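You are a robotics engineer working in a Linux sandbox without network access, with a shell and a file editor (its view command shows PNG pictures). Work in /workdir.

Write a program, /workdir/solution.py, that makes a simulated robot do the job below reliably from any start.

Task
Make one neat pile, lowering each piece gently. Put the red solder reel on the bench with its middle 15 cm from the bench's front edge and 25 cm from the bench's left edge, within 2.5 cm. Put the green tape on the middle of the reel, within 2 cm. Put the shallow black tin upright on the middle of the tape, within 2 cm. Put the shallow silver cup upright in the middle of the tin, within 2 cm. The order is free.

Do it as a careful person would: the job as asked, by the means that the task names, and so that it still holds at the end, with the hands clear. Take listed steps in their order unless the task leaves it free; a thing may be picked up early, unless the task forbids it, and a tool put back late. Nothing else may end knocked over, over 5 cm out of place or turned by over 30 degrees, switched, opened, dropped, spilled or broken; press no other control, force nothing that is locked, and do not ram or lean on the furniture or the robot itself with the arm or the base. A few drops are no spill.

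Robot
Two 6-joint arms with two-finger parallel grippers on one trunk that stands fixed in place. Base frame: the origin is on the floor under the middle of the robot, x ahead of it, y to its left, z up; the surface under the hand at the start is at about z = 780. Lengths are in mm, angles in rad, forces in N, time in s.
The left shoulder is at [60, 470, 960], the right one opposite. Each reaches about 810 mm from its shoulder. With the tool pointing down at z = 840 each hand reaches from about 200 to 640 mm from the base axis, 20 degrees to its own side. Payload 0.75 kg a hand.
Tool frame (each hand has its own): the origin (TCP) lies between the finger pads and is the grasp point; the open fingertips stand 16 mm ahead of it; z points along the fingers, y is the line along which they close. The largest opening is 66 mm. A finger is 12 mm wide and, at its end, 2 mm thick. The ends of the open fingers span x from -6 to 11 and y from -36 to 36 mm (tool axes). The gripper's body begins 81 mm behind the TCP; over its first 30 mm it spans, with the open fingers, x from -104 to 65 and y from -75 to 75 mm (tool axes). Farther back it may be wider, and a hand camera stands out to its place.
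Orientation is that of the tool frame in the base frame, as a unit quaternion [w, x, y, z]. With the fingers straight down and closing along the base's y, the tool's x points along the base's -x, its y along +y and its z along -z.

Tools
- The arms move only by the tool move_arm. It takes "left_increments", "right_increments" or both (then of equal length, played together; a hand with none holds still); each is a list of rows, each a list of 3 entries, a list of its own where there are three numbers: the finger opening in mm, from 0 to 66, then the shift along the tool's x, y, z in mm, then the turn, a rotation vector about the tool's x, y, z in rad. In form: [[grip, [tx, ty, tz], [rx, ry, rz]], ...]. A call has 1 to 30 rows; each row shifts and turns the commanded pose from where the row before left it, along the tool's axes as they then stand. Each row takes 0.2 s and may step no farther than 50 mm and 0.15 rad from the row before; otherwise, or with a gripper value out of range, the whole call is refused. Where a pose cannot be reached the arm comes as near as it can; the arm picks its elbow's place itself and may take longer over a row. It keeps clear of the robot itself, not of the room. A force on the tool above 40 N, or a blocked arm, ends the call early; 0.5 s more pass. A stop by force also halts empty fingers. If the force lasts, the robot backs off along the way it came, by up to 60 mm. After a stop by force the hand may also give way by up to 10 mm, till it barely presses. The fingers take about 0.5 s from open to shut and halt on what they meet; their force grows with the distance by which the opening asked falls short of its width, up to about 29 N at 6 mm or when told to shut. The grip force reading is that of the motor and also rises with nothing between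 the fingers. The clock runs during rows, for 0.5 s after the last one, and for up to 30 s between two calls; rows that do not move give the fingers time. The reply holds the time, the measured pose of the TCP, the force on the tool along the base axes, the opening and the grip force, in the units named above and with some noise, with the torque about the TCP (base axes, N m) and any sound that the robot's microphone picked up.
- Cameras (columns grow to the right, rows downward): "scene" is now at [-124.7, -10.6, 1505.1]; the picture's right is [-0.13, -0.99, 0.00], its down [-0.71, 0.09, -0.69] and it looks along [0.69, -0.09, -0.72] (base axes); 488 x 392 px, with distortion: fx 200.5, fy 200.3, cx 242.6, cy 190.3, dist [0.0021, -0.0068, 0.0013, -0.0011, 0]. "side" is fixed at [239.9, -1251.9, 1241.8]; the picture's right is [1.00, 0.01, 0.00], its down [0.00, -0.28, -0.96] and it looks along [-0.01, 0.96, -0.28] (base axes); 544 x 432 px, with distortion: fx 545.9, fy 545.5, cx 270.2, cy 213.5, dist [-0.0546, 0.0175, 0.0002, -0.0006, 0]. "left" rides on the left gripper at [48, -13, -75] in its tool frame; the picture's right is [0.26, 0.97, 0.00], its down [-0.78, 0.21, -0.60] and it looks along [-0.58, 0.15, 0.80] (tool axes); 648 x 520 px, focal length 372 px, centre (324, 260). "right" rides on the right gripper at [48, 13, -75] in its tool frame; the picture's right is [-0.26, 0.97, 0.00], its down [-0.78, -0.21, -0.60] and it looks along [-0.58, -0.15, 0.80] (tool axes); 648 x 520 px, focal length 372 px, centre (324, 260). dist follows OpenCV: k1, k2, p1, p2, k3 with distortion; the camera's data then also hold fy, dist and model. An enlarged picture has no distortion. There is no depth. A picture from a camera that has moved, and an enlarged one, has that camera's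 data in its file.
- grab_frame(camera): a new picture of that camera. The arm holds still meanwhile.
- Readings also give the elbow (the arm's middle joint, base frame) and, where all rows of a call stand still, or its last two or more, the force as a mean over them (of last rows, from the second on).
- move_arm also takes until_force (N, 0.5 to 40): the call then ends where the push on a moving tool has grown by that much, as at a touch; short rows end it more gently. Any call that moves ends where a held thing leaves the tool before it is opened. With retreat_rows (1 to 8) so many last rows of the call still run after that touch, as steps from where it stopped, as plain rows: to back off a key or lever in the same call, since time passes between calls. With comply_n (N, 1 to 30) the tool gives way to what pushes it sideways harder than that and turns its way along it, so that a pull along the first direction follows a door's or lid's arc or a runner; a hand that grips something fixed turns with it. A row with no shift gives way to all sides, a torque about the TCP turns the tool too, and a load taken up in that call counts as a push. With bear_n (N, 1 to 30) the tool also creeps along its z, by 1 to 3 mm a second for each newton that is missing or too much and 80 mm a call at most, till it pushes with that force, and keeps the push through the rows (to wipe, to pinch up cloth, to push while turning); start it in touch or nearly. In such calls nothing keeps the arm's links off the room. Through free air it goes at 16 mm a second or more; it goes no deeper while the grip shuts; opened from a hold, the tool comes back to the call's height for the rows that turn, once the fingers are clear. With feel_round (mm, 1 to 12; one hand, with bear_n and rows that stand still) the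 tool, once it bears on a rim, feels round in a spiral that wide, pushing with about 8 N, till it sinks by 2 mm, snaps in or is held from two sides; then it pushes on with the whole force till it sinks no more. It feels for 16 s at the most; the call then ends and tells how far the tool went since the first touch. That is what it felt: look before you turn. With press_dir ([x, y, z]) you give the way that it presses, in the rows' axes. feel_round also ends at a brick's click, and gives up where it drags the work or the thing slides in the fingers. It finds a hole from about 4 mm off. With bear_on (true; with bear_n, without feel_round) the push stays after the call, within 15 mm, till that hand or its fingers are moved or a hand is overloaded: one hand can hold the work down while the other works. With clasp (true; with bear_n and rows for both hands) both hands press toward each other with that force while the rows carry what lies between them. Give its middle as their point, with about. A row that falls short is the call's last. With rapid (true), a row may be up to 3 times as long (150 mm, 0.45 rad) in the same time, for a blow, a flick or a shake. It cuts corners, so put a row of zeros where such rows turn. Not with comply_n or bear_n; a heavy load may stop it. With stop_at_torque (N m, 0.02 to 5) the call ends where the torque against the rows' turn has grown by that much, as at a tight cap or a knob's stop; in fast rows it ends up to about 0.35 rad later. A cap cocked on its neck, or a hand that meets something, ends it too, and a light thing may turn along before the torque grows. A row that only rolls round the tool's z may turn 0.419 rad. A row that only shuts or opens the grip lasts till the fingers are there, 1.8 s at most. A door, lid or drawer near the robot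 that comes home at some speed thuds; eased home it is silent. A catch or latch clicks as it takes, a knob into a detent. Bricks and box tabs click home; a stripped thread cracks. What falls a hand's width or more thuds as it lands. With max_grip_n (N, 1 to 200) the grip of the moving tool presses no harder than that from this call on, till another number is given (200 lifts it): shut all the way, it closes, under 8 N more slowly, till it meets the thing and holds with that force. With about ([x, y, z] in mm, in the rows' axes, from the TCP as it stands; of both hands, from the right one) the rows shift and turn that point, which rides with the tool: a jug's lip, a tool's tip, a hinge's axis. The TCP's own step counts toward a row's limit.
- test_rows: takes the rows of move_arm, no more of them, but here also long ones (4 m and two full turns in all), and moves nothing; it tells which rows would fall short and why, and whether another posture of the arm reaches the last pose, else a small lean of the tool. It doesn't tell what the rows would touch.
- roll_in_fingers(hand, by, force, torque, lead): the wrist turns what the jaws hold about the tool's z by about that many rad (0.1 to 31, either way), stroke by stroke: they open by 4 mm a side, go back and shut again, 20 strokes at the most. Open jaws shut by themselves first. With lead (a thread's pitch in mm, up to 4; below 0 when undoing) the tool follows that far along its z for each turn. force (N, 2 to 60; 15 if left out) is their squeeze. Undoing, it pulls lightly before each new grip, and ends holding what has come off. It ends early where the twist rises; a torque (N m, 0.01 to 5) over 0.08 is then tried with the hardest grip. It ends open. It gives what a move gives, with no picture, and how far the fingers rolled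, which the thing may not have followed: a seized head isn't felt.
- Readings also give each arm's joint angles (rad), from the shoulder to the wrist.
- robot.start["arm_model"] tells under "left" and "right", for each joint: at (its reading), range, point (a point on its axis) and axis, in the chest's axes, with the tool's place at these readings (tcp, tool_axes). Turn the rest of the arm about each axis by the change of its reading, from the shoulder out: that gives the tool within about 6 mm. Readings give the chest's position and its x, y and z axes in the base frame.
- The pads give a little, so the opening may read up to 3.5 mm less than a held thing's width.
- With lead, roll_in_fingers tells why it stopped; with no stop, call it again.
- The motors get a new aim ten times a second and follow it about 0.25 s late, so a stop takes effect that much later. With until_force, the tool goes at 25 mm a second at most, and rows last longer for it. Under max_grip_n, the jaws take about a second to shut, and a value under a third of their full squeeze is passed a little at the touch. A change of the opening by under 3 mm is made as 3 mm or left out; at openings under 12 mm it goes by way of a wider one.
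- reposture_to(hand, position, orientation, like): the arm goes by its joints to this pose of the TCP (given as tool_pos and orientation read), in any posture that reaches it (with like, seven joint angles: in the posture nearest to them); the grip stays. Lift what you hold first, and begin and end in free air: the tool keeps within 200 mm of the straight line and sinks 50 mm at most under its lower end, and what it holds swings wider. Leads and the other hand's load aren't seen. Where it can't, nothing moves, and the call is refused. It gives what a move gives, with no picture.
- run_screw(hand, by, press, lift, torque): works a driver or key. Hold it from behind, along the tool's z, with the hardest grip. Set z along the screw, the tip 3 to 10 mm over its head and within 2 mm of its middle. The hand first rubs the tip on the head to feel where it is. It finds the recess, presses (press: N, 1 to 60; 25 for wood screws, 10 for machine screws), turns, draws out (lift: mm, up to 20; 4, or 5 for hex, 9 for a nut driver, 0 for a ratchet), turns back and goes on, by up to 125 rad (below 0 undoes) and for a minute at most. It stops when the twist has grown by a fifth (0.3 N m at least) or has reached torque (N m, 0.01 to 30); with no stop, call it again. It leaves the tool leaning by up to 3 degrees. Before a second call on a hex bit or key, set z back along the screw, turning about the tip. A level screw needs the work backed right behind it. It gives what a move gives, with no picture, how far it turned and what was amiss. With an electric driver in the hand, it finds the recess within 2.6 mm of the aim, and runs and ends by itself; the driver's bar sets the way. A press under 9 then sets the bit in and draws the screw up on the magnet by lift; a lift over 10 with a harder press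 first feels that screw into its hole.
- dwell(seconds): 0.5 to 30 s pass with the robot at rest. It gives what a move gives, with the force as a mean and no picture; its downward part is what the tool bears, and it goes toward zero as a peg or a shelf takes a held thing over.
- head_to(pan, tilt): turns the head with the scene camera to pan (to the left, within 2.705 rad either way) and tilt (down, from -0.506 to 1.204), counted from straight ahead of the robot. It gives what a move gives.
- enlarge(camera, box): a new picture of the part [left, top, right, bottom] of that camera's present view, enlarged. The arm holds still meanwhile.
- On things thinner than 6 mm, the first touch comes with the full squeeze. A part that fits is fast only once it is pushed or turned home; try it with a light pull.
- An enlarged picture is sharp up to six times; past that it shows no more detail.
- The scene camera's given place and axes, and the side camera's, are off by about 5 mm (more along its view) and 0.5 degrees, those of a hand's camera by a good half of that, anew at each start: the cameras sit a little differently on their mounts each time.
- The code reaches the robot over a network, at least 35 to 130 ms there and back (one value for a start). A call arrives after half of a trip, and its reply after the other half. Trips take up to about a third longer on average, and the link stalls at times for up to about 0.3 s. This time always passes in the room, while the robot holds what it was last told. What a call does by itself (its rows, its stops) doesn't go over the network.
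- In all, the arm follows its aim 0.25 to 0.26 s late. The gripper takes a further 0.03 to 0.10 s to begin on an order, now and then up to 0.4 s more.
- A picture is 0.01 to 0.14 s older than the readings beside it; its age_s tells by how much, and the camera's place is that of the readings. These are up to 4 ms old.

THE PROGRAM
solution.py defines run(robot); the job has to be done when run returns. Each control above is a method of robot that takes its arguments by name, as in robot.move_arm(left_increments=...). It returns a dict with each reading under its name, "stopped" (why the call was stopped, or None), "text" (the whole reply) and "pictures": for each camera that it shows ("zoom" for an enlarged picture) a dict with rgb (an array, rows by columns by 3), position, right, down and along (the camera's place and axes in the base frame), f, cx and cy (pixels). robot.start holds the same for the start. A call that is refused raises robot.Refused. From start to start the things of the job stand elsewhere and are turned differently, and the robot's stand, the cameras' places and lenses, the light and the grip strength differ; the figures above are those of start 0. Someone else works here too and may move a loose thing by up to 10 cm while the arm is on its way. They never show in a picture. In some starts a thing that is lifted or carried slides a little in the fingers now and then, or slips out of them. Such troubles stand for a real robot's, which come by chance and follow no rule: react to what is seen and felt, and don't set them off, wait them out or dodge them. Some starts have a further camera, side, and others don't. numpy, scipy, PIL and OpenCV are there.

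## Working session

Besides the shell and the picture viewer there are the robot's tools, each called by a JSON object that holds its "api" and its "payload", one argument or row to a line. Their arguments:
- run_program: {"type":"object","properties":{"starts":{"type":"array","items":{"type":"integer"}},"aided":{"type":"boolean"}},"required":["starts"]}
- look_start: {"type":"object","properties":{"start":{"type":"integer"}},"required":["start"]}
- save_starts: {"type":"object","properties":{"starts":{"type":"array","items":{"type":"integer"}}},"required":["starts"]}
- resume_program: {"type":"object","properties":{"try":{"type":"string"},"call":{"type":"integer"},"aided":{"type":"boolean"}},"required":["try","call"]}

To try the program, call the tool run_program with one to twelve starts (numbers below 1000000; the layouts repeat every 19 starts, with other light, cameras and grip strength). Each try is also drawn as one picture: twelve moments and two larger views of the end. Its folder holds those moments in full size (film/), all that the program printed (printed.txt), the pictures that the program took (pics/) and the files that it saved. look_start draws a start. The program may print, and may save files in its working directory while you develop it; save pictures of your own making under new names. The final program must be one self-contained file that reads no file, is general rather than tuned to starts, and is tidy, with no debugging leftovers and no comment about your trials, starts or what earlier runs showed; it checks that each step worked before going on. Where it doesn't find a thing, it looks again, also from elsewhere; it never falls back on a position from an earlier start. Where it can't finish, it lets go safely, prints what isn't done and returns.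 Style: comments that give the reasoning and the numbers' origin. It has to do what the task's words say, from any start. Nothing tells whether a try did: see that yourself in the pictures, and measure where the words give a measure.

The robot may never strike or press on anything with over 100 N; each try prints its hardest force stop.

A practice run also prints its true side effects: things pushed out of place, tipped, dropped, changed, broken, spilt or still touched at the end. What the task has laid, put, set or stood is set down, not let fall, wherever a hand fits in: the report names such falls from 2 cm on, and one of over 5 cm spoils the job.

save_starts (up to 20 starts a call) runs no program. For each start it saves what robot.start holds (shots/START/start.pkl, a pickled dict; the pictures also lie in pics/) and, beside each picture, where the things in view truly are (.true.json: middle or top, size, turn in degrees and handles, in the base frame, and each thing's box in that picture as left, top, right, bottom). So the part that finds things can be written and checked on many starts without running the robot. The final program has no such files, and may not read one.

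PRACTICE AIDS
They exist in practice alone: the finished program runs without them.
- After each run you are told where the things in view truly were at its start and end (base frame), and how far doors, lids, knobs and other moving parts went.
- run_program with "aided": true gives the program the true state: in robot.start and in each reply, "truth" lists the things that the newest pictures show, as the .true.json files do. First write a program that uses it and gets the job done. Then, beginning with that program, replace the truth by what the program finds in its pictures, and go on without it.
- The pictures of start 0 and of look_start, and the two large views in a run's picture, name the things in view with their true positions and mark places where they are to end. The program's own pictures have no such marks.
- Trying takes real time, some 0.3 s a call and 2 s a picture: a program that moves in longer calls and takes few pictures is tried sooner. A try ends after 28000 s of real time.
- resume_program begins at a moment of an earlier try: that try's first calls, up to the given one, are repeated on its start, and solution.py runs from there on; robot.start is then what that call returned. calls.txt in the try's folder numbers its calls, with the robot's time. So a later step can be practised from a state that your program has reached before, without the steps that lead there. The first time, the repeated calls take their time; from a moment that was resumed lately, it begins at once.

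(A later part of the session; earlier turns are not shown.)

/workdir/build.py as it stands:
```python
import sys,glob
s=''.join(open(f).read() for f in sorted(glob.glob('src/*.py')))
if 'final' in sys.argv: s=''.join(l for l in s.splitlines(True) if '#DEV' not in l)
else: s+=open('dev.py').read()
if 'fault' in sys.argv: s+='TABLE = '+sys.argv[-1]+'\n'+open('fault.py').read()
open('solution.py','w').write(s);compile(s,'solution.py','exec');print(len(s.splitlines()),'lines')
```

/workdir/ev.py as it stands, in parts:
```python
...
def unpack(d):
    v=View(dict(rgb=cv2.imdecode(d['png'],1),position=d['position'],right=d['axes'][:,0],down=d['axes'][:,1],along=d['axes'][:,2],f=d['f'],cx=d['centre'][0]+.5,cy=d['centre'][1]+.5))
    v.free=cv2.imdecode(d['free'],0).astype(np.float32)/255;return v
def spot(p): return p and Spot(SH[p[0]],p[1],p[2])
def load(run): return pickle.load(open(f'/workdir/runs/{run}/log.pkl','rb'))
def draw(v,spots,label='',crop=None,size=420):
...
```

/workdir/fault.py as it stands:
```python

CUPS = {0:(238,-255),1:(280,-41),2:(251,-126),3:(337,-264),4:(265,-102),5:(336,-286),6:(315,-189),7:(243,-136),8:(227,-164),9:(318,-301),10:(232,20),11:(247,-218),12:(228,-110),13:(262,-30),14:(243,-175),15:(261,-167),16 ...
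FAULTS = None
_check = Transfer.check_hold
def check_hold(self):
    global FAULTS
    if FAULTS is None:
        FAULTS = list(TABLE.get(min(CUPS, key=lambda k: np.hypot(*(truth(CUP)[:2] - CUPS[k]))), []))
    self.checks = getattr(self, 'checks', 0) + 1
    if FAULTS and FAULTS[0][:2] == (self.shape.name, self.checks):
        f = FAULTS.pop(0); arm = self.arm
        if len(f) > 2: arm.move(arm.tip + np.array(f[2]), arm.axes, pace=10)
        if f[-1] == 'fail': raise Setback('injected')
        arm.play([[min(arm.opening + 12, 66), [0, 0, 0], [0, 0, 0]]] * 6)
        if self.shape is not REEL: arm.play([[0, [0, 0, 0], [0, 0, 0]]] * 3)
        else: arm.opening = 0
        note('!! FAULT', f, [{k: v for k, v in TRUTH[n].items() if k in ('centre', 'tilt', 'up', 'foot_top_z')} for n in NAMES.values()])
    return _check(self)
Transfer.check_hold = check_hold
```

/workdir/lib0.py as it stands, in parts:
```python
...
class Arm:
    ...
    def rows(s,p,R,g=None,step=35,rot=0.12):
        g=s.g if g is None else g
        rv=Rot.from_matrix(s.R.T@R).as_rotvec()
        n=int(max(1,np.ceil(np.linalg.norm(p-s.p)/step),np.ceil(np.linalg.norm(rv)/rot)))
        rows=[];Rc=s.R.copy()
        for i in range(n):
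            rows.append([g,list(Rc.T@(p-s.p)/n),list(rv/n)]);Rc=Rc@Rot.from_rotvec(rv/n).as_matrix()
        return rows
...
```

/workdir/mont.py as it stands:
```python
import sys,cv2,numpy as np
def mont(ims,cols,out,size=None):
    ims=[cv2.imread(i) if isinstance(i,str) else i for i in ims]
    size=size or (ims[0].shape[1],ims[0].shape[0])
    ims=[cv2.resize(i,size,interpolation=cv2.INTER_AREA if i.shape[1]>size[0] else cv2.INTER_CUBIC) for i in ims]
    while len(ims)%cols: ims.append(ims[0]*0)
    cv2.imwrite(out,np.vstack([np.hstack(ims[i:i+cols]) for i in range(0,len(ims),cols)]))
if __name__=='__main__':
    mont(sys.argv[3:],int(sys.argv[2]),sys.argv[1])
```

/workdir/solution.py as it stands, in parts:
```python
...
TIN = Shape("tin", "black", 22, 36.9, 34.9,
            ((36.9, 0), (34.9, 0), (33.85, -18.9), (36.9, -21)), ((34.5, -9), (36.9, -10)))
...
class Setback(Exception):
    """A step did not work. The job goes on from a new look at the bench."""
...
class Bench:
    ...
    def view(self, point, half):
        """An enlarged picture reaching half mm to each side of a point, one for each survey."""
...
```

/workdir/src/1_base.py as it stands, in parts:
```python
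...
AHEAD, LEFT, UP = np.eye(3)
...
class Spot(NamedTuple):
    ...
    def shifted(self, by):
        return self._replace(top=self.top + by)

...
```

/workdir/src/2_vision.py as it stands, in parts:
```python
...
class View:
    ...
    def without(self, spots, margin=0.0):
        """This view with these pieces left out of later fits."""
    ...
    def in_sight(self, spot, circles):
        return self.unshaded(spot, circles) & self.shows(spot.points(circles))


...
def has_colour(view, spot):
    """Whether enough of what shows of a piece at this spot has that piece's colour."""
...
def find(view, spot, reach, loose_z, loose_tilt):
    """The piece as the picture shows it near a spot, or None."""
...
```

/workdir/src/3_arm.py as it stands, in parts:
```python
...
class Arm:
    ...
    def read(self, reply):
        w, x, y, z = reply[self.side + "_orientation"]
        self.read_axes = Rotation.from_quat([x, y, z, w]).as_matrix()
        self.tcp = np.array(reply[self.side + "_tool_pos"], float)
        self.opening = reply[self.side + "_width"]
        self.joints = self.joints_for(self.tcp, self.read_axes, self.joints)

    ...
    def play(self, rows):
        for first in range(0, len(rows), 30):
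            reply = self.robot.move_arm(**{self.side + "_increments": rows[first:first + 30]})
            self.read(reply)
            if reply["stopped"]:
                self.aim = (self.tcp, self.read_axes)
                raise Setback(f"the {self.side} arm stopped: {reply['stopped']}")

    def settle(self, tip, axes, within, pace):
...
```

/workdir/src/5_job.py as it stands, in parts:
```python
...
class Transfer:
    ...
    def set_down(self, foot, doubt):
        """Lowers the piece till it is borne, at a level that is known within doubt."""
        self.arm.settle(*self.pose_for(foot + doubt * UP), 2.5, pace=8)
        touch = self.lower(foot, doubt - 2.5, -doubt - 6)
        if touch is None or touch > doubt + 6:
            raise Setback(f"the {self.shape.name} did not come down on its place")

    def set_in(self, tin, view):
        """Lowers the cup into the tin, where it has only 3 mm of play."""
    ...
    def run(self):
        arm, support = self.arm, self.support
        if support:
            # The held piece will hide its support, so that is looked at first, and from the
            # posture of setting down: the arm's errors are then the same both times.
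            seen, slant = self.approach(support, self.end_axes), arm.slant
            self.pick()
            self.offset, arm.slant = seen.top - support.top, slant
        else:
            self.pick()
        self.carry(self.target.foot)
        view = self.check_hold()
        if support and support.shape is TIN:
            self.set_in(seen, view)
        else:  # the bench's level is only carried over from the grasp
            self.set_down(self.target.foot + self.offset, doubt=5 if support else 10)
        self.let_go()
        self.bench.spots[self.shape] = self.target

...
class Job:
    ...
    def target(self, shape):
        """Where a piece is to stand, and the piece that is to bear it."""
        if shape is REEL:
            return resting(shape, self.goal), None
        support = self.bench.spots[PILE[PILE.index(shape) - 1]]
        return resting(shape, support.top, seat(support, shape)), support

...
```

```bash
cd /workdir && cat > t8.py <<'EOF'
from ev import *
import os,re
ims=[]
for run in sorted(os.listdir('runs')):
    if run[:3] not in ('011','013','015'): continue
    N=open(f'runs/{run}/notes.txt').read().splitlines();F={e[1]:e for e in load(run) if e[0]=='find'}
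    cur=None;out=[]
    for l in N:
        n=int(re.match(r'\[(\d+)',l)[1]);w=l.split()
        if w[1]=='MOVE': cur=dict(p=w[2],s=[],h=[]);out.append(cur)
        if cur and w[1]=='sight' and w[2]!=cur['p']: cur['s'].append(n)
        if cur and w[1]=='held': cur['h'].append(n)
    for c in out:
        if len(c['s'])==2 and len(c['h'])>=2:
            sup=spot(F[c['s'][1]][6])._replace(axis=UP);e=F[c['h'][1]];held=spot(e[6]);v=unpack(e[2]).without([held])
            r=find(v,sup,7,1,0.005)
            neg=[find(v,sup.shifted(np.array(d)),7,1,0.005) for d in ((22,0,0),(-22,0,0),(0,22,0),(0,-22,0))]
            print(run,c['p'],v.in_sight(sup,sup.shape.edges).sum(),r and (r.top-sup.top,round(float(r.fit),2)),has_colour(v,sup),[x and round(float(x.fit),2) for x in neg])
            if c['p']!='cup' and len(ims)<8: ims.append(draw(v,[r,None if r else sup],run+c['p'],None,380))
mont(ims,4,'/workdir/pics/a.png')
EOF
python3 t8.py
```

```text
011_start15 tape 67 (array([-0.4,  0.8, -0.1]), 0.82) True [None, None, None, 0.46]
011_start15 tin 29 (array([-0.7,  0.4, -0. ]), 0.7) True [None, None, None, None]
011_start15 cup 0 None False [None, None, None, None]
011_start19 tape 55 (array([ 0.1, -0.1, -0.1]), 0.86) True [None, None, None, None]
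011_start19 tin 20 None True [None, None, None, None]
011_start19 cup 0 None False [None, None, None, None]
011_start2 tape 41 (array([-0.5, -0. , -0.3]), 0.71) True [None, None, None, None]
011_start2 tin 23 (array([ 0.3,  0.1, -0. ]), 0.58) True [None, None, None, None]
011_start2 cup 29 None False [None, None, None, None]
011_start21 tape 37 (array([-0.5,  0.1, -0.1]), 0.81) True [None, None, None, None]
011_start21 tin 30 (array([-0.4,  0.3,  0. ]), 0.76) True [None, None, 0.75, None]
011_start21 cup 0 None False [None, None, None, None]
011_start27 tape 62 (array([-0.3,  0.1, -0.2]), 0.77) True [None, None, None, None]
011_start27 tin 28 (array([-0. ,  0.1,  0. ]), 0.72) True [None, None, None, None]
011_start27 cup 32 None False [None, None, None, None]
011_start4 tape 77 (array([-0.4, -0. , -0.2]), 0.78) True [0.51, None, None, 0.52]
011_start4 tin 15 None False [None, None, None, None]
011_start4 cup 0 None False [None, None, None, None]
013_start15 tape 62 (array([-0. ,  0.4, -0. ]), 0.84) True [None, None, None, None]
013_start15 tin 31 (array([-0.5, -0. ,  0. ]), 0.84) True [None, None, 0.83, None]
013_start15 cup 0 None False [None, None, None, None]
013_start19 tape 35 (array([ 0.2,  0.1, -0.1]), 0.86) True [None, None, None, None]
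013_start19 tin 0 None False [None, None, None, None]
013_start19 cup 0 None False [None, None, None, None]
013_start29 tape 67 (array([-0.3,  0.2,  0.1]), 0.78) True [0.45, None, None, None]
013_start29 tin 32 (array([-0.1,  0.2, -0. ]), 0.75) True [None, None, None, None]
013_start29 cup 45 None False [None, None, None, None]
013_start30 tape 68 (array([-0. , -0.2,  0.2]), 0.79) True [None, None, None, None]
013_start30 tin 6 None False [None, None, None, None]
013_start30 cup 10 None False [None, None, None, None]
015_start38 tape 74 (array([-0.5,  0.3,  0.1]), 0.77) True [0.56, None, None, None]
015_start38 tin 0 None False [None, None, None, None]
015_start38 cup 0 None False [None, None, None, None]
015_start39 tape 40 (array([-0.6,  0.1, -0.1]), 0.87) True [None, None, None, None]
015_start39 tin 0 None False [None, None, None, None]
015_start41 tape 80 (array([-0.6, -0.1, -0.6]), 0.78) True [0.46, None, None, 0.52]
015_start41 tin 34 (array([ 0.3,  0.1, -0. ]), 0.8) True [None, None, None, None]
015_start41 cup 0 None False [None, None, None, None]
015_start42 tape 61 (array([-0.7,  0.3, -0.2]), 0.81) True [None, None, None, None]
015_start42 tin 18 None False [None, None, None, None]
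015_start42 cup 0 None False [None, None, None, None]
```

View /workdir/pics/a.png

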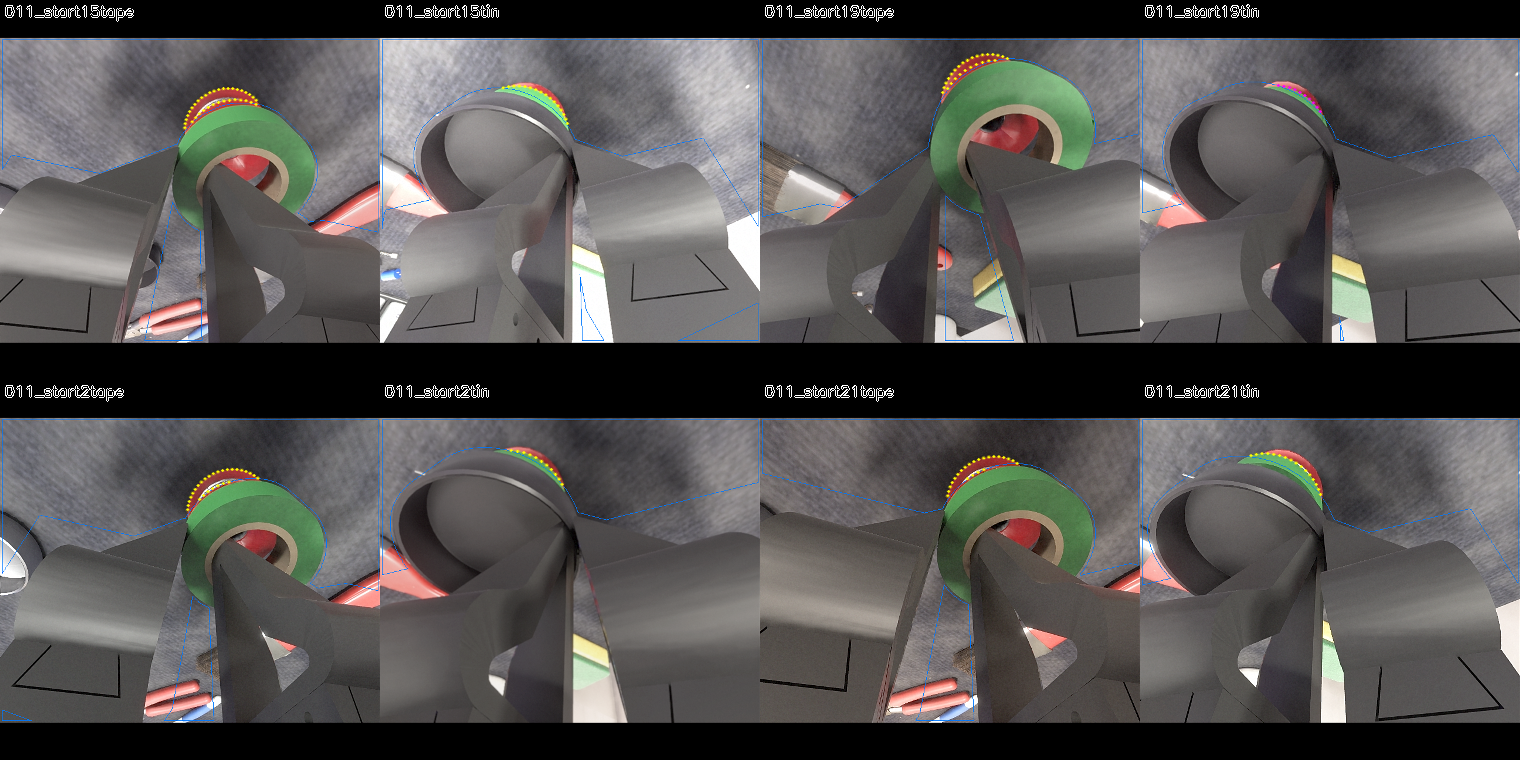

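```bash
cd /workdir && python3 - <<'EOF'
def edit(p,*pairs):
    s=open(p).read()
    for a,b in pairs:
        assert s.count(a)==1,(p,a,s.count(a))
        s=s.replace(a,b)
    open(p,'w').write(s)
edit('src/5_job.py',
("""        if support and support.shape is TIN:
            self.set_in(seen, view)
        else:  # the bench's level is only carried over from the grasp
            self.set_down(self.target.foot + self.offset, doubt=5 if support else 10)
""","""        if not support:  # the bench's level is only carried over from the grasp
            self.set_down(self.target.foot + self.offset, doubt=10)
        elif support.shape is TIN:
            self.set_in(seen, view)
        elif view.in_sight(seen, seen.shape.edges).sum() < 30 or find(view, seen, 7, 1, 0.005):
            self.set_down(seen.top, doubt=5)
        else:  # a quarter of a circle or more should show beside the held piece, and does not
            raise Setback(f"the {support.shape.name} has been moved")
"""))
edit('src/3_arm.py',
("""            reply = self.robot.move_arm(**{self.side + "_increments": rows[first:first + 30]})
            self.read(reply)
            if reply["stopped"]:
                self.aim = (self.tcp, self.read_axes)
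                raise Setback(f"the {self.side} arm stopped: {reply['stopped']}")
""","""            reply = self.robot.move_arm(**{self.side + "_increments": rows[first:first + 30]})
            self.read(reply)
            if reply["stopped"]:
                self.aim = (self.tcp, self.read_axes)  # a stop does the same to the command
                raise Setback(f"the {self.side} arm {reply['stopped']}")
"""))
EOF
python3 build.py final && awk 'length>100{print FILENAME": "FNR": "length}' solution.py; grep -n "note(\|DEV\|truth" solution.py; python3 - <<'EOF'
import ast,re,collections
s=open('/workdir/solution.py').read();t=ast.parse(s)
words=collections.Counter(re.findall(r'[A-Za-z_]\w*',s))
for n in ast.walk(t):
    if isinstance(n,(ast.FunctionDef,ast.ClassDef)) and words[n.name]<2: print('unused def',n.name)
    if isinstance(n,ast.Name) and isinstance(n.ctx,ast.Store) and words[n.id]<2: print('unused',n.id)
    if isinstance(n,ast.Attribute) and isinstance(n.ctx,ast.Store) and words[n.attr]<2: print('unused attr',n.attr)
    if isinstance(n,ast.FunctionDef):
        L={x.id for x in ast.walk(n) if isinstance(x,ast.Name) and isinstance(x.ctx,ast.Load)}
        for x in ast.walk(n):
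            if isinstance(x,ast.Name) and isinstance(x.ctx,ast.Store) and x.id not in L and x.id!='_': print('unused local',n.name,x.id)
        for a in n.args.args:
            if a.arg not in L and a.arg!='self': print('unused arg',n.name,a.arg)
EOF
grep -h "stopped" runs/*/notes.txt | sed -E 's/.*\] //; s/row [0-9]+/row N/; s/true.*//' | cut -c1-140 | sort | uniq -c
```

```text
1209 lines
      2 !! stopped in row N (left hand): the force on the tool passed its limit at 40 N (the readings are from after the stop); the commanded pose i
     11 !! stopped in row N (right hand): the held thing left the tool; the commanded pose is now the measured one {}
      2 SETBACK the left arm stopped: stopped in row N (left hand): the force on the tool passed its limit at 40 N (the readings are from after the 
      2 SETBACK the right arm stopped: stopped in row N (right hand): the held thing left the tool; the commanded pose is now the measured one
      9 SETBACK the right arm stopped: stopped in row N (right hand): the held thing left the tool; the commanded pose is now the measured one 
```

{"api": "run_program", "payload": {
  "starts": [100,101,102,103,104,105,106,107,108,109]
}}

```text
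start 100: the program ran to its end; ended at 284 s after 185 calls; force stops 0; side effects: none; picture: runs/016_start100/film.png
truly, at the start (base frame, mm): reel of solder wire middle [446.0, -54.0, 794.0], turned 170.0 degrees; bench front strip top [365.0, -600.0, 780.0], turned -90.0 degrees; insulating tape middle [322.0, 66.0, 789.0], turned -29.0 degrees; black parts tin middle [386.0, -179.0, 791.0], turned -104.0 degrees; tip cleaner cup middle [336.0, -286.0, 791.0], turned 58.0 degrees; sponge middle [510.0, 90.0, 796.0]; dusting brush middle [537.0, -110.0, 788.0], turned -89.0 degrees; pliers middle [547.0, -339.0, 788.0], turned -106.0 degrees; mug middle [675.0, 105.0, 827.0], turned 110.0 degrees; blown glass fuse middle [670.0, -50.0, 783.0], turned -50.0 degrees; flux brush middle [635.0, -350.0, 788.0], turned -77.0 degrees; glass fuse middle [666.0, -100.0, 783.0], turned -70.0 degrees; bulged brown capacitor middle [698.0, -6.0, 789.0], turned -130.0 degrees; ceramic fuse middle [662.0, -150.0, 783.0], turned -90.0 degrees; green penlight cell middle [540.0, -520.0, 787.0], turned -66.0 degrees; block battery middle [685.0, -215.0, 804.0], turned -55.0 degrees
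truly, at the end (base frame, mm): reel of solder wire middle [389.0, -83.0, 794.0], turned 172.0 degrees; bench front strip top [365.0, -600.0, 780.0], turned -90.0 degrees; insulating tape middle [399.0, -77.0, 817.0], turned -51.0 degrees; black parts tin middle [397.0, -77.0, 838.0], turned -100.0 degrees; tip cleaner cup middle [395.0, -78.0, 842.0], turned 72.0 degrees; green penlight cell middle [540.0, -520.0, 787.0], turned -66.0 degrees; white penlight cell middle [548.0, -582.0, 787.0], turned -138.0 degrees; pliers middle [547.0, -339.0, 788.0], turned -106.0 degrees; sponge middle [510.0, 90.0, 796.0]; cross screwdriver middle [625.0, -565.0, 795.0], turned -107.0 degrees; flux brush middle [635.0, -350.0, 788.0], turned -77.0 degrees; green timing board middle [580.0, -760.0, 785.0], turned -90.0 degrees
truly, parts that move: desk fan vanes turns from 0 (shut) to 180 (open) degrees: 0 at the start, 0 to 0 on the way, 0 at the end; desk fan speed dial turns from 0 (shut) to 120 (open) degrees: 0 at the start, 0 to 0 on the way, 0 at the end; top drawer chest drawer slides from 0 (shut) to 315 (open) mm: 0 at the start, 0 to 0 on the way, 0 at the end
The pile stands at its place.

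start 101: the program ran to its end; ended at 335 s after 228 calls; force stops 0; side effects: none; picture: runs/016_start101/film.png
truly, at the start (base frame, mm): reel of solder wire middle [399.0, 52.0, 794.0], turned 107.0 degrees; bench front strip top [365.0, -550.0, 780.0], turned -90.0 degrees; insulating tape middle [294.0, 102.0, 789.0], turned -10.0 degrees; black parts tin middle [448.0, -173.0, 791.0], turned -84.0 degrees; tip cleaner cup middle [315.0, -189.0, 791.0], turned 1.0 degrees; sponge middle [510.0, 140.0, 796.0]; dusting brush middle [537.0, -60.0, 788.0], turned -89.0 degrees; pliers middle [547.0, -289.0, 788.0], turned -106.0 degrees; mug middle [675.0, 155.0, 827.0], turned 110.0 degrees; flux brush middle [635.0, -300.0, 788.0], turned -77.0 degrees; green penlight cell middle [540.0, -470.0, 787.0], turned -66.0 degrees; blown glass fuse middle [670.0, 0.0, 783.0], turned -50.0 degrees; glass fuse middle [666.0, -50.0, 783.0], turned -70.0 degrees; bulged brown capacitor middle [698.0, 44.0, 789.0], turned -130.0 degrees; block battery middle [685.0, -165.0, 804.0], turned -55.0 degrees; ceramic fuse middle [662.0, -100.0, 783.0], turned -90.0 degrees
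truly, at the end (base frame, mm): reel of solder wire middle [392.0, -25.0, 794.0], turned 101.0 degrees; bench front strip top [365.0, -550.0, 780.0], turned -90.0 degrees; insulating tape middle [401.0, -36.0, 817.0], turned -8.0 degrees; black parts tin middle [398.0, -35.0, 838.0], turned -68.0 degrees; tip cleaner cup middle [397.0, -34.0, 842.0], turned 2.0 degrees; green penlight cell middle [540.0, -470.0, 787.0], turned -66.0 degrees; white penlight cell middle [548.0, -532.0, 787.0], turned -138.0 degrees; sponge middle [510.0, 140.0, 796.0]; pliers middle [547.0, -289.0, 788.0], turned -106.0 degrees; cross screwdriver middle [625.0, -515.0, 795.0], turned -107.0 degrees; green timing board middle [580.0, -710.0, 785.0], turned -90.0 degrees; flux brush middle [635.0, -300.0, 788.0], turned -77.0 degrees; mug middle [675.0, 155.0, 827.0], turned 110.0 degrees
truly, parts that move: desk fan vanes turns from 0 (shut) to 180 (open) degrees: 0 at the start, 0 to 0 on the way, 0 at the end; top drawer chest drawer slides from 0 (shut) to 315 (open) mm: 0 at the start, 0 to 0 on the way, 0 at the end
Starting over with the cup: the right arm stopped in row 4 (right hand): the held thing left the tool; the commanded pose is now the measured one.
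The pile stands at its place.

start 102: the program ran to its end; ended at 300 s after 190 calls; force stops 0; side effects: none; picture: runs/016_start102/film.png
truly, at the start (base frame, mm): reel of solder wire middle [377.0, 10.0, 794.0], turned -90.0 degrees; bench front strip top [315.0, -600.0, 780.0], turned -90.0 degrees; insulating tape middle [266.0, 43.0, 789.0], turned 123.0 degrees; black parts tin middle [313.0, -265.0, 791.0], turned 163.0 degrees; tip cleaner cup middle [243.0, -136.0, 791.0], turned -178.0 degrees; sponge middle [460.0, 90.0, 796.0]; dusting brush middle [487.0, -110.0, 788.0], turned -89.0 degrees; pliers middle [497.0, -339.0, 788.0], turned -106.0 degrees; mug middle [625.0, 105.0, 827.0], turned 110.0 degrees; flux brush middle [585.0, -350.0, 788.0], turned -77.0 degrees; block battery middle [635.0, -215.0, 804.0], turned -55.0 degrees; ceramic fuse middle [612.0, -150.0, 783.0], turned -90.0 degrees; glass fuse middle [616.0, -100.0, 783.0], turned -70.0 degrees; blown glass fuse middle [620.0, -50.0, 783.0], turned -50.0 degrees; bulged brown capacitor middle [648.0, -6.0, 789.0], turned -130.0 degrees; big black capacitor middle [652.0, -144.0, 791.0], turned -70.0 degrees
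truly, at the end (base frame, mm): reel of solder wire middle [362.0, -93.0, 794.0], turned -105.0 degrees; bench front strip top [315.0, -600.0, 780.0], turned -90.0 degrees; insulating tape middle [358.0, -80.0, 817.0], turned 109.0 degrees; black parts tin middle [357.0, -80.0, 838.0], turned 177.0 degrees; tip cleaner cup middle [358.0, -79.0, 842.0], turned -159.0 degrees; green penlight cell middle [490.0, -520.0, 787.0], turned -66.0 degrees; white penlight cell middle [498.0, -582.0, 787.0], turned -138.0 degrees; pliers middle [497.0, -339.0, 788.0], turned -106.0 degrees; cross screwdriver middle [575.0, -565.0, 795.0], turned -107.0 degrees; sponge middle [460.0, 90.0, 796.0]; flux brush middle [585.0, -350.0, 788.0], turned -77.0 degrees; desk fan vanes middle [728.0, -400.0, 1045.0], turned to 0.0 degrees (shut 0.0, open 180.0); green timing board middle [530.0, -760.0, 785.0], turned -90.0 degrees; desk fan speed dial middle [700.0, -400.0, 827.0], turned to 0.0 degrees (shut 0.0, open 120.0); mug middle [625.0, 105.0, 827.0], turned 110.0 degrees
truly, parts that move: desk fan vanes turns from 0 (shut) to 180 (open) degrees: 0 at the start, 0 to 0 on the way, 0 at the end; desk fan speed dial turns from 0 (shut) to 120 (open) degrees: 0 at the start, 0 to 0 on the way, 0 at the end; second drawer chest drawer slides from 0 (shut) to 315 (open) mm: 0 at the start, 0 to 0 on the way, 0 at the end; top drawer chest drawer slides from 0 (shut) to 315 (open) mm: 0 at the start, 0 to 0 on the way, 0 at the end
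The pile stands at its place.

start 103: the program ran to its end; ended at 394 s after 265 calls; force stops 0; side effects: none; picture: runs/016_start103/film.png
truly, at the start (base frame, mm): reel of solder wire middle [377.0, 60.0, 794.0], turned -90.0 degrees; bench front strip top [315.0, -550.0, 780.0], turned -90.0 degrees; insulating tape middle [235.0, 3.0, 789.0], turned -93.0 degrees; black parts tin middle [344.0, -287.0, 791.0], turned -24.0 degrees; tip cleaner cup middle [227.0, -164.0, 791.0], turned 95.0 degrees; pliers middle [497.0, -289.0, 788.0], turned -106.0 degrees; green penlight cell middle [490.0, -470.0, 787.0], turned -66.0 degrees; sponge middle [460.0, 140.0, 796.0]; dusting brush middle [487.0, -60.0, 788.0], turned -89.0 degrees; flux brush middle [585.0, -300.0, 788.0], turned -77.0 degrees; white penlight cell middle [498.0, -532.0, 787.0], turned -138.0 degrees; desk fan vanes middle [728.0, -350.0, 1045.0], turned to 0.0 degrees (shut 0.0, open 180.0); cross screwdriver middle [575.0, -515.0, 795.0], turned -107.0 degrees; desk fan speed dial middle [700.0, -350.0, 827.0], turned to 0.0 degrees (shut 0.0, open 120.0); block battery middle [635.0, -165.0, 804.0], turned -55.0 degrees; desk fan middle [770.0, -350.0, 979.0], turned -90.0 degrees
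truly, at the end (base frame, mm): reel of solder wire middle [353.0, -41.0, 794.0], turned -98.0 degrees; bench front strip top [315.0, -550.0, 780.0], turned -90.0 degrees; insulating tape middle [348.0, -29.0, 817.0], turned -36.0 degrees; black parts tin middle [346.0, -28.0, 838.0], turned 5.0 degrees; tip cleaner cup middle [345.0, -27.0, 842.0], turned 167.0 degrees; green penlight cell middle [490.0, -470.0, 787.0], turned -66.0 degrees; white penlight cell middle [498.0, -532.0, 787.0], turned -138.0 degrees; sponge middle [460.0, 140.0, 796.0]; cross screwdriver middle [575.0, -515.0, 795.0], turned -107.0 degrees; pliers middle [497.0, -289.0, 788.0], turned -106.0 degrees; green timing board middle [530.0, -710.0, 785.0], turned -90.0 degrees; flux brush middle [585.0, -300.0, 788.0], turned -77.0 degrees; mug middle [625.0, 155.0, 827.0], turned 110.0 degrees; desk fan vanes middle [728.0, -350.0, 1045.0], turned to 0.0 degrees (shut 0.0, open 180.0); desk fan speed dial middle [700.0, -350.0, 827.0], turned to 0.0 degrees (shut 0.0, open 120.0); cement resistor middle [500.0, -820.0, 784.0], turned -20.0 degrees
truly, parts that move: desk fan vanes turns from 0 (shut) to 180 (open) degrees: 0 at the start, 0 to 0 on the way, 0 at the end; desk fan speed dial turns from 0 (shut) to 120 (open) degrees: 0 at the start, 0 to 0 on the way, 0 at the end; top drawer chest drawer slides from 0 (shut) to 315 (open) mm: 0 at the start, 0 to 0 on the way, 0 at the end
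Starting over with the cup: the right arm stopped in row 19 (right hand): the held thing left the tool; the commanded pose is now the measured one.
Starting over with the cup: the right arm stopped in row 6 (right hand): the held thing left the tool; the commanded pose is now the measured one.
Starting over with the cup: the cup is not where it was seen.
The pile stands at its place.

start 104: the program ran to its end; ended at 316 s after 196 calls; force stops 0; side effects: none; picture: runs/016_start104/film.png
truly, at the start (base frame, mm): reel of solder wire middle [402.0, 96.0, 794.0], turned 16.0 degrees; bench front strip top [365.0, -600.0, 780.0], turned -90.0 degrees; insulating tape middle [302.0, -12.0, 789.0], turned -171.0 degrees; black parts tin middle [433.0, -218.0, 791.0], turned 176.0 degrees; tip cleaner cup middle [318.0, -301.0, 791.0], turned 4.0 degrees; sponge middle [510.0, 90.0, 796.0]; pliers middle [547.0, -339.0, 788.0], turned -106.0 degrees; dusting brush middle [537.0, -110.0, 788.0], turned -89.0 degrees; green penlight cell middle [540.0, -520.0, 787.0], turned -66.0 degrees; mug middle [675.0, 105.0, 827.0], turned 110.0 degrees; flux brush middle [635.0, -350.0, 788.0], turned -77.0 degrees; blown glass fuse middle [670.0, -50.0, 783.0], turned -50.0 degrees; bulged brown capacitor middle [698.0, -6.0, 789.0], turned -130.0 degrees; white penlight cell middle [548.0, -582.0, 787.0], turned -138.0 degrees; glass fuse middle [666.0, -100.0, 783.0], turned -70.0 degrees; block battery middle [685.0, -215.0, 804.0], turned -55.0 degrees
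truly, at the end (base frame, mm): reel of solder wire middle [400.0, -70.0, 794.0], turned 26.0 degrees; bench front strip top [365.0, -600.0, 780.0], turned -90.0 degrees; insulating tape middle [394.0, -80.0, 817.0], turned 175.0 degrees; black parts tin middle [393.0, -78.0, 838.0], turned -168.0 degrees; tip cleaner cup middle [391.0, -77.0, 842.0], turned 18.0 degrees; green penlight cell middle [540.0, -520.0, 787.0], turned -66.0 degrees; white penlight cell middle [548.0, -582.0, 787.0], turned -138.0 degrees; pliers middle [547.0, -339.0, 788.0], turned -106.0 degrees; sponge middle [510.0, 90.0, 796.0]; cross screwdriver middle [625.0, -565.0, 795.0], turned -107.0 degrees; flux brush middle [635.0, -350.0, 788.0], turned -77.0 degrees; green timing board middle [580.0, -760.0, 785.0], turned -90.0 degrees
truly, parts that move: desk fan vanes turns from 0 (shut) to 180 (open) degrees: 0 at the start, 0 to 0 on the way, 0 at the end; top drawer chest drawer slides from 0 (shut) to 315 (open) mm: 0 at the start, 0 to 0 on the way, 0 at the end
The pile stands at its place.

start 105: the program ran to its end; ended at 286 s after 190 calls; force stops 0; side effects: none; picture: runs/016_start105/film.png
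truly, at the start (base frame, mm): reel of solder wire middle [362.0, 149.0, 794.0], turned 87.0 degrees; bench front strip top [315.0, -500.0, 780.0], turned -90.0 degrees; insulating tape middle [272.0, 174.0, 789.0], turned -98.0 degrees; black parts tin middle [293.0, -79.0, 791.0], turned 72.0 degrees; tip cleaner cup middle [232.0, 20.0, 791.0], turned -100.0 degrees; sponge middle [460.0, 190.0, 796.0]; dusting brush middle [487.0, -10.0, 788.0], turned -89.0 degrees; pliers middle [497.0, -239.0, 788.0], turned -106.0 degrees; mug middle [625.0, 205.0, 827.0], turned 110.0 degrees; ceramic fuse middle [612.0, -50.0, 783.0], turned -90.0 degrees; block battery middle [635.0, -115.0, 804.0], turned -55.0 degrees; glass fuse middle [616.0, 0.0, 783.0], turned -70.0 degrees; flux brush middle [585.0, -250.0, 788.0], turned -77.0 degrees; dark blue capacitor middle [642.0, -6.0, 788.0], turned 25.0 degrees; big black capacitor middle [652.0, -44.0, 791.0], turned -70.0 degrees; blown glass fuse middle [620.0, 50.0, 783.0], turned -50.0 degrees
truly, at the end (base frame, mm): reel of solder wire middle [341.0, 31.0, 794.0], turned 77.0 degrees; bench front strip top [315.0, -500.0, 780.0], turned -90.0 degrees; insulating tape middle [346.0, 19.0, 817.0], turned -102.0 degrees; black parts tin middle [344.0, 20.0, 838.0], turned 69.0 degrees; tip cleaner cup middle [342.0, 20.0, 842.0], turned -156.0 degrees; white penlight cell middle [498.0, -482.0, 787.0], turned -138.0 degrees; green penlight cell middle [490.0, -420.0, 787.0], turned -66.0 degrees; sponge middle [460.0, 190.0, 796.0]; cross screwdriver middle [575.0, -465.0, 795.0], turned -107.0 degrees; green timing board middle [530.0, -660.0, 785.0], turned -90.0 degrees; pliers middle [497.0, -239.0, 788.0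], turned -106.0 degrees; mug middle [625.0, 205.0, 827.0], turned 110.0 degrees; cement resistor middle [500.0, -770.0, 784.0], turned -20.0 degrees; flux brush middle [585.0, -250.0, 788.0], turned -77.0 degrees; desk fan vanes middle [728.0, -300.0, 1045.0], turned to 0.0 degrees (shut 0.0, open 180.0); dusting brush middle [487.0, -10.0, 788.0], turned -89.0 degrees
truly, parts that move: desk fan vanes turns from 0 (shut) to 180 (open) degrees: 0 at the start, 0 to 0 on the way, 0 at the end; desk fan speed dial turns from 0 (shut) to 120 (open) degrees: 0 at the start, 0 to 0 on the way, 0 at the end; top drawer chest drawer slides from 0 (shut) to 315 (open) mm: 0 at the start, 0 to 0 on the way, 0 at the end; second drawer chest drawer slides from 0 (shut) to 315 (open) mm: 0 at the start, 0 to 0 on the way, 0 at the end
The pile stands at its place.

start 106: the program ran to its end; ended at 318 s after 205 calls; force stops 0; side effects: none; picture: runs/016_start106/film.png
truly, at the start (base frame, mm): reel of solder wire middle [272.0, 120.0, 794.0], turned 98.0 degrees; bench front strip top [315.0, -550.0, 780.0], turned -90.0 degrees; insulating tape middle [245.0, 5.0, 789.0], turned 43.0 degrees; black parts tin middle [373.0, -172.0, 791.0], turned -102.0 degrees; tip cleaner cup middle [247.0, -218.0, 791.0], turned -91.0 degrees; sponge middle [460.0, 140.0, 796.0]; dusting brush middle [487.0, -60.0, 788.0], turned -89.0 degrees; pliers middle [497.0, -289.0, 788.0], turned -106.0 degrees; mug middle [625.0, 155.0, 827.0], turned 110.0 degrees; green penlight cell middle [490.0, -470.0, 787.0], turned -66.0 degrees; blown glass fuse middle [620.0, 0.0, 783.0], turned -50.0 degrees; flux brush middle [585.0, -300.0, 788.0], turned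 -77.0 degrees; bulged brown capacitor middle [648.0, 44.0, 789.0], turned -130.0 degrees; desk fan vanes middle [728.0, -350.0, 1045.0], turned to 0.0 degrees (shut 0.0, open 180.0); dark blue capacitor middle [642.0, -55.0, 788.0], turned 25.0 degrees; small blue capacitor middle [657.0, -24.0, 786.0], turned -30.0 degrees
truly, at the end (base frame, mm): reel of solder wire middle [337.0, -20.0, 794.0], turned 95.0 degrees; bench front strip top [315.0, -550.0, 780.0], turned -90.0 degrees; insulating tape middle [347.0, -27.0, 817.0], turned 76.0 degrees; black parts tin middle [346.0, -24.0, 838.0], turned -89.0 degrees; tip cleaner cup middle [347.0, -24.0, 842.0], turned -40.0 degrees; green penlight cell middle [490.0, -470.0, 787.0], turned -66.0 degrees; white penlight cell middle [498.0, -532.0, 787.0], turned -138.0 degrees; sponge middle [460.0, 140.0, 796.0]; cross screwdriver middle [575.0, -515.0, 795.0], turned -107.0 degrees; pliers middle [497.0, -289.0, 788.0], turned -106.0 degrees; green timing board middle [530.0, -710.0, 785.0], turned -90.0 degrees; flux brush middle [585.0, -300.0, 788.0], turned -77.0 degrees; mug middle [625.0, 155.0, 827.0], turned 110.0 degrees; desk fan vanes middle [728.0, -350.0, 1045.0], turned to 0.0 degrees (shut 0.0, open 180.0); desk fan speed dial middle [700.0, -350.0, 827.0], turned to 0.0 degrees (shut 0.0, open 120.0)
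truly, parts that move: desk fan vanes turns from 0 (shut) to 180 (open) degrees: 0 at the start, 0 to 0 on the way, 0 at the end; desk fan speed dial turns from 0 (shut) to 120 (open) degrees: 0 at the start, 0 to 0 on the way, 0 at the end; top drawer chest drawer slides from 0 (shut) to 315 (open) mm: 0 at the start, 0 to 0 on the way, 0 at the end; second drawer chest drawer slides from 0 (shut) to 315 (open) mm: 0 at the start, 0 to 0 on the way, 0 at the end
The pile stands at its place.

start 107: the program ran to its end; ended at 412 s after 288 calls; force stops 0; side effects: none; picture: runs/016_start107/film.png
truly, at the start (base frame, mm): reel of solder wire middle [335.0, 82.0, 794.0], turned -5.0 degrees; bench front strip top [315.0, -600.0, 780.0], turned -90.0 degrees; insulating tape middle [235.0, 34.0, 789.0], turned 116.0 degrees; black parts tin middle [310.0, -270.0, 791.0], turned 24.0 degrees; tip cleaner cup middle [228.0, -110.0, 791.0], turned 76.0 degrees; sponge middle [460.0, 90.0, 796.0]; dusting brush middle [487.0, -110.0, 788.0], turned -89.0 degrees; pliers middle [497.0, -339.0, 788.0], turned -106.0 degrees; mug middle [625.0, 105.0, 827.0], turned 110.0 degrees; blown glass fuse middle [620.0, -50.0, 783.0], turned -50.0 degrees; bulged brown capacitor middle [648.0, -6.0, 789.0], turned -130.0 degrees; flux brush middle [585.0, -350.0, 788.0], turned -77.0 degrees; dark blue capacitor middle [642.0, -105.0, 788.0], turned 25.0 degrees; small blue capacitor middle [657.0, -74.0, 786.0], turned -30.0 degrees; ceramic fuse middle [612.0, -150.0, 783.0], turned -90.0 degrees; block battery middle [635.0, -215.0, 804.0], turned -55.0 degrees
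truly, at the end (base frame, mm): reel of solder wire middle [357.0, -78.0, 794.0], turned -26.0 degrees; bench front strip top [315.0, -600.0, 780.0], turned -90.0 degrees; insulating tape middle [345.0, -79.0, 817.0], turned 168.0 degrees; black parts tin middle [341.0, -77.0, 838.0], turned 41.0 degrees; tip cleaner cup middle [340.0, -77.0, 842.0], turned 138.0 degrees; green penlight cell middle [490.0, -520.0, 787.0], turned -66.0 degrees; white penlight cell middle [498.0, -582.0, 787.0], turned -138.0 degrees; pliers middle [497.0, -339.0, 788.0], turned -106.0 degrees; cross screwdriver middle [575.0, -565.0, 795.0], turned -107.0 degrees; sponge middle [460.0, 90.0, 796.0]; flux brush middle [585.0, -350.0, 788.0], turned -77.0 degrees; desk fan vanes middle [728.0, -400.0, 1045.0], turned to 0.0 degrees (shut 0.0, open 180.0); green timing board middle [530.0, -760.0, 785.0], turned -90.0 degrees; desk fan speed dial middle [700.0, -400.0, 827.0], turned to 0.0 degrees (shut 0.0, open 120.0); mug middle [625.0, 105.0, 827.0], turned 110.0 degrees
truly, parts that move: desk fan vanes turns from 0 (shut) to 180 (open) degrees: 0 at the start, 0 to 0 on the way, 0 at the end; desk fan speed dial turns from 0 (shut) to 120 (open) degrees: 0 at the start, 0 to 0 on the way, 0 at the end; top drawer chest drawer slides from 0 (shut) to 315 (open) mm: 0 at the start, 0 to 0 on the way, 0 at the end; second drawer chest drawer slides from 0 (shut) to 315 (open) mm: 0 at the start, 0 to 0 on the way, 0 at the end
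Starting over with the reel: the left hand is held back.
Starting over with the tape: the reel is not where it was seen.
The pile stands at its place.

start 108: the program ran to its end; ended at 281 s after 204 calls; force stops 0; side effects: none; picture: runs/016_start108/film.png
truly, at the start (base frame, mm): reel of solder wire middle [253.0, 185.0, 794.0], turned 0.0 degrees; bench front strip top [315.0, -500.0, 780.0], turned -90.0 degrees; insulating tape middle [227.0, 77.0, 789.0], turned 77.0 degrees; black parts tin middle [317.0, -160.0, 791.0], turned -103.0 degrees; tip cleaner cup middle [262.0, -30.0, 791.0], turned -73.0 degrees; sponge middle [460.0, 190.0, 796.0]; dusting brush middle [487.0, -10.0, 788.0], turned -89.0 degrees; pliers middle [497.0, -239.0, 788.0], turned -106.0 degrees; mug middle [625.0, 205.0, 827.0], turned 110.0 degrees; flux brush middle [585.0, -250.0, 788.0], turned -77.0 degrees; block battery middle [635.0, -115.0, 804.0], turned -55.0 degrees; ceramic fuse middle [612.0, -50.0, 783.0], turned -90.0 degrees; glass fuse middle [616.0, 0.0, 783.0], turned -70.0 degrees; bulged brown capacitor middle [648.0, 94.0, 789.0], turned -130.0 degrees; big black capacitor middle [652.0, -44.0, 791.0], turned -70.0 degrees; dark blue capacitor middle [642.0, -5.0, 788.0], turned 25.0 degrees
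truly, at the end (base frame, mm): reel of solder wire middle [360.0, 21.0, 794.0], turned -22.0 degrees; bench front strip top [315.0, -500.0, 780.0], turned -90.0 degrees; insulating tape middle [348.0, 15.0, 817.0], turned 15.0 degrees; black parts tin middle [352.0, 12.0, 838.0], turned -98.0 degrees; tip cleaner cup middle [352.0, 10.0, 842.0], turned 6.0 degrees; white penlight cell middle [498.0, -482.0, 787.0], turned -138.0 degrees; green penlight cell middle [490.0, -420.0, 787.0], turned -66.0 degrees; sponge middle [460.0, 190.0, 796.0]; cross screwdriver middle [575.0, -465.0, 795.0], turned -107.0 degrees; green timing board middle [530.0, -660.0, 785.0], turned -90.0 degrees; pliers middle [497.0, -239.0, 788.0], turned -106.0 degrees; mug middle [625.0, 205.0, 827.0], turned 110.0 degrees; cement resistor middle [500.0, -770.0, 784.0], turned -20.0 degrees; flux brush middle [585.0, -250.0, 788.0], turned -77.0 degrees; desk fan vanes middle [728.0, -300.0, 1045.0], turned to 0.0 degrees (shut 0.0, open 180.0); dusting brush middle [487.0, -10.0, 788.0], turned -89.0 degrees
truly, parts that move: desk fan vanes turns from 0 (shut) to 180 (open) degrees: 0 at the start, 0 to 0 on the way, 0 at the end; top drawer chest drawer slides from 0 (shut) to 315 (open) mm: 0 at the start, 0 to 0 on the way, 0 at the end; second drawer chest drawer slides from 0 (shut) to 315 (open) mm: 0 at the start, 0 to 0 on the way, 0 at the end; desk fan speed dial turns from 0 (shut) to 120 (open) degrees: 0 at the start, 0 to 0 on the way, 0 at the end
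The pile stands at its place.

start 109: the program ran to its end; ended at 289 s after 198 calls; force stops 0; side effects: none; picture: runs/016_start109/film.png
truly, at the start (base frame, mm): reel of solder wire middle [335.0, 39.0, 794.0], turned -168.0 degrees; bench front strip top [315.0, -550.0, 780.0], turned -90.0 degrees; insulating tape middle [232.0, 35.0, 789.0], turned 171.0 degrees; black parts tin middle [355.0, -179.0, 791.0], turned -7.0 degrees; tip cleaner cup middle [243.0, -175.0, 791.0], turned 111.0 degrees; pliers middle [497.0, -289.0, 788.0], turned -106.0 degrees; dusting brush middle [487.0, -60.0, 788.0], turned -89.0 degrees; flux brush middle [585.0, -300.0, 788.0], turned -77.0 degrees; block battery middle [635.0, -165.0, 804.0], turned -55.0 degrees; ceramic fuse middle [612.0, -100.0, 783.0], turned -90.0 degrees; sponge middle [460.0, 140.0, 796.0]; green penlight cell middle [490.0, -470.0, 787.0], turned -66.0 degrees; desk fan vanes middle [728.0, -350.0, 1045.0], turned to 0.0 degrees (shut 0.0, open 180.0); big black capacitor middle [652.0, -94.0, 791.0], turned -70.0 degrees; glass fuse middle [616.0, -50.0, 783.0], turned -70.0 degrees; dark blue capacitor middle [642.0, -55.0, 788.0], turned 25.0 degrees
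truly, at the end (base frame, mm): reel of solder wire middle [339.0, -42.0, 794.0], turned -161.0 degrees; bench front strip top [315.0, -550.0, 780.0], turned -90.0 degrees; insulating tape middle [347.0, -30.0, 817.0], turned -134.0 degrees; black parts tin middle [347.0, -29.0, 838.0], turned 7.0 degrees; tip cleaner cup middle [346.0, -28.0, 842.0], turned 162.0 degrees; green penlight cell middle [490.0, -470.0, 787.0], turned -66.0 degrees; white penlight cell middle [498.0, -532.0, 787.0], turned -138.0 degrees; sponge middle [460.0, 140.0, 796.0]; cross screwdriver middle [575.0, -515.0, 795.0], turned -107.0 degrees; pliers middle [497.0, -289.0, 788.0], turned -106.0 degrees; green timing board middle [530.0, -710.0, 785.0], turned -90.0 degrees; flux brush middle [585.0, -300.0, 788.0], turned -77.0 degrees; mug middle [625.0, 155.0, 827.0], turned 110.0 degrees; desk fan vanes middle [728.0, -350.0, 1045.0], turned to 0.0 degrees (shut 0.0, open 180.0); desk fan speed dial middle [700.0, -350.0, 827.0], turned to 0.0 degrees (shut 0.0, open 120.0)
truly, parts that move: desk fan vanes turns from 0 (shut) to 180 (open) degrees: 0 at the start, 0 to 0 on the way, 0 at the end; desk fan speed dial turns from 0 (shut) to 120 (open) degrees: 0 at the start, 0 to 0 on the way, 0 at the end; top drawer chest drawer slides from 0 (shut) to 315 (open) mm: 0 at the start, 0 to 0 on the way, 0 at the end; second drawer chest drawer slides from 0 (shut) to 315 (open) mm: 0 at the start, 0 to 0 on the way, 0 at the end
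The pile stands at its place.
```

```bash
cd /workdir && cp solution.py final_v1.py && cat > meas.py <<'EOF'
import numpy as np,sys
for l in sys.stdin:
    s,sx,sy,rx,ry,yaw,*v=map(float,l.split());P=np.reshape(v,(3,2));g=np.array([sx+35,sy+520]);m=np.array([rx,ry]);y=np.radians(yaw)
    ax=m-np.array([[np.cos(y),-np.sin(y)],[np.sin(y),np.cos(y)]])@[10.3,7.3];n=np.linalg.norm
    print(int(s),f'reel {n(ax-g):.0f} (box {n(m-g):.0f})  tape {n(P[0]-ax):.0f} (box {n(P[0]-m):.0f})  tin {n(P[1]-P[0]):.0f}  cup {n(P[2]-P[1]):.0f}')
EOF
python3 meas.py <<'EOF'
100 365 -600 389 -83 172 399 -77 397 -77 395 -78
101 365 -550 392 -25 101 401 -36 398 -35 397 -34
102 315 -600 362 -93 -105 358 -80 357 -80 358 -79
103 315 -550 353 -41 -98 348 -29 346 -28 345 -27
104 365 -600 400 -70 26 394 -80 393 -78 391 -77
105 315 -500 341 31 77 346 19 344 20 342 20
106 315 -550 337 -20 95 347 -27 346 -24 347 -24
107 315 -600 357 -78 -26 345 -79 341 -77 340 -77
108 315 -500 360 21 -22 348 15 352 12 352 10
109 315 -550 339 -42 -161 347 -30 347 -29 346 -28
EOF
cat runs/016_start107/printed.txt; sed -n 36,75p runs/016_start107/calls.txt | tr '\n' ';'; ls runs/016_start107/pics | sed -n 20,50p | tr '\n' ' '
```

```text
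100 reel 3 (box 11)  tape 1 (box 12)  tin 2  cup 2
101 reel 4 (box 9)  tape 2 (box 14)  tin 3  cup 1
102 reel 8 (box 18)  tape 1 (box 14)  tin 1  cup 1
103 reel 3 (box 11)  tape 1 (box 13)  tin 2  cup 1
104 reel 6 (box 10)  tape 1 (box 12)  tin 2  cup 2
105 reel 4 (box 14)  tape 0 (box 13)  tin 2  cup 2
106 reel 5 (box 16)  tape 3 (box 12)  tin 3  cup 1
107 reel 5 (box 7)  tape 1 (box 12)  tin 4  cup 1
108 reel 3 (box 10)  tape 3 (box 13)  tin 5  cup 2
109 reel 4 (box 16)  tape 2 (box 14)  tin 1  cup 1
Starting over with the reel: the left hand is held back.
Starting over with the tape: the reel is not where it was seen.
The pile stands at its place.
36 73.1 s move_arm;37 74.3 s enlarge;38 74.6 s enlarge;39 74.9 s enlarge;40 75.2 s enlarge;41 75.5 s enlarge;42 76.2 s test_rows;43 79.8 s move_arm;44 79.9 s grab_frame;45 82.2 s move_arm;46 82.3 s grab_frame;47 84.4 s move_arm;48 84.5 s grab_frame;49 87.4 s move_arm;50 89.2 s move_arm;51 90.3 s move_arm;52 91.5 s move_arm;53 93.9 s move_arm;54 97.3 s move_arm;55 97.5 s enlarge;56 97.7 s enlarge;57 98.0 s enlarge;58 98.4 s enlarge;59 98.7 s enlarge;60 99.3 s test_rows;61 106.0 s move_arm;62 106.8 s move_arm;63 106.9 s grab_frame;64 109.0 s move_arm;65 109.1 s grab_frame;66 111.2 s move_arm;67 111.3 s grab_frame;68 114.2 s move_arm;69 114.3 s grab_frame;70 115.6 s move_arm;71 117.0 s move_arm;72 118.8 s move_arm;73 120.5 s move_arm;74 121.9 s move_arm;75 122.0 s grab_frame;011_right.png 014_right.json 014_right.png 015_zoom.json 015_zoom.png 016_zoom.json 016_zoom.png 017_zoom.json 017_zoom.png 018_zoom.json 018_zoom.png 020_zoom.json 020_zoom.png 021_zoom.json 021_zoom.png 022_zoom.json 022_zoom.png 025_right.json 025_right.png 030_left.json 030_left.png 035_right.json 035_right.png 038_zoom.json 038_zoom.png 039_zoom.json 039_zoom.png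 040_zoom.json 040_zoom.png 041_zoom.json 041_zoom.png 
```

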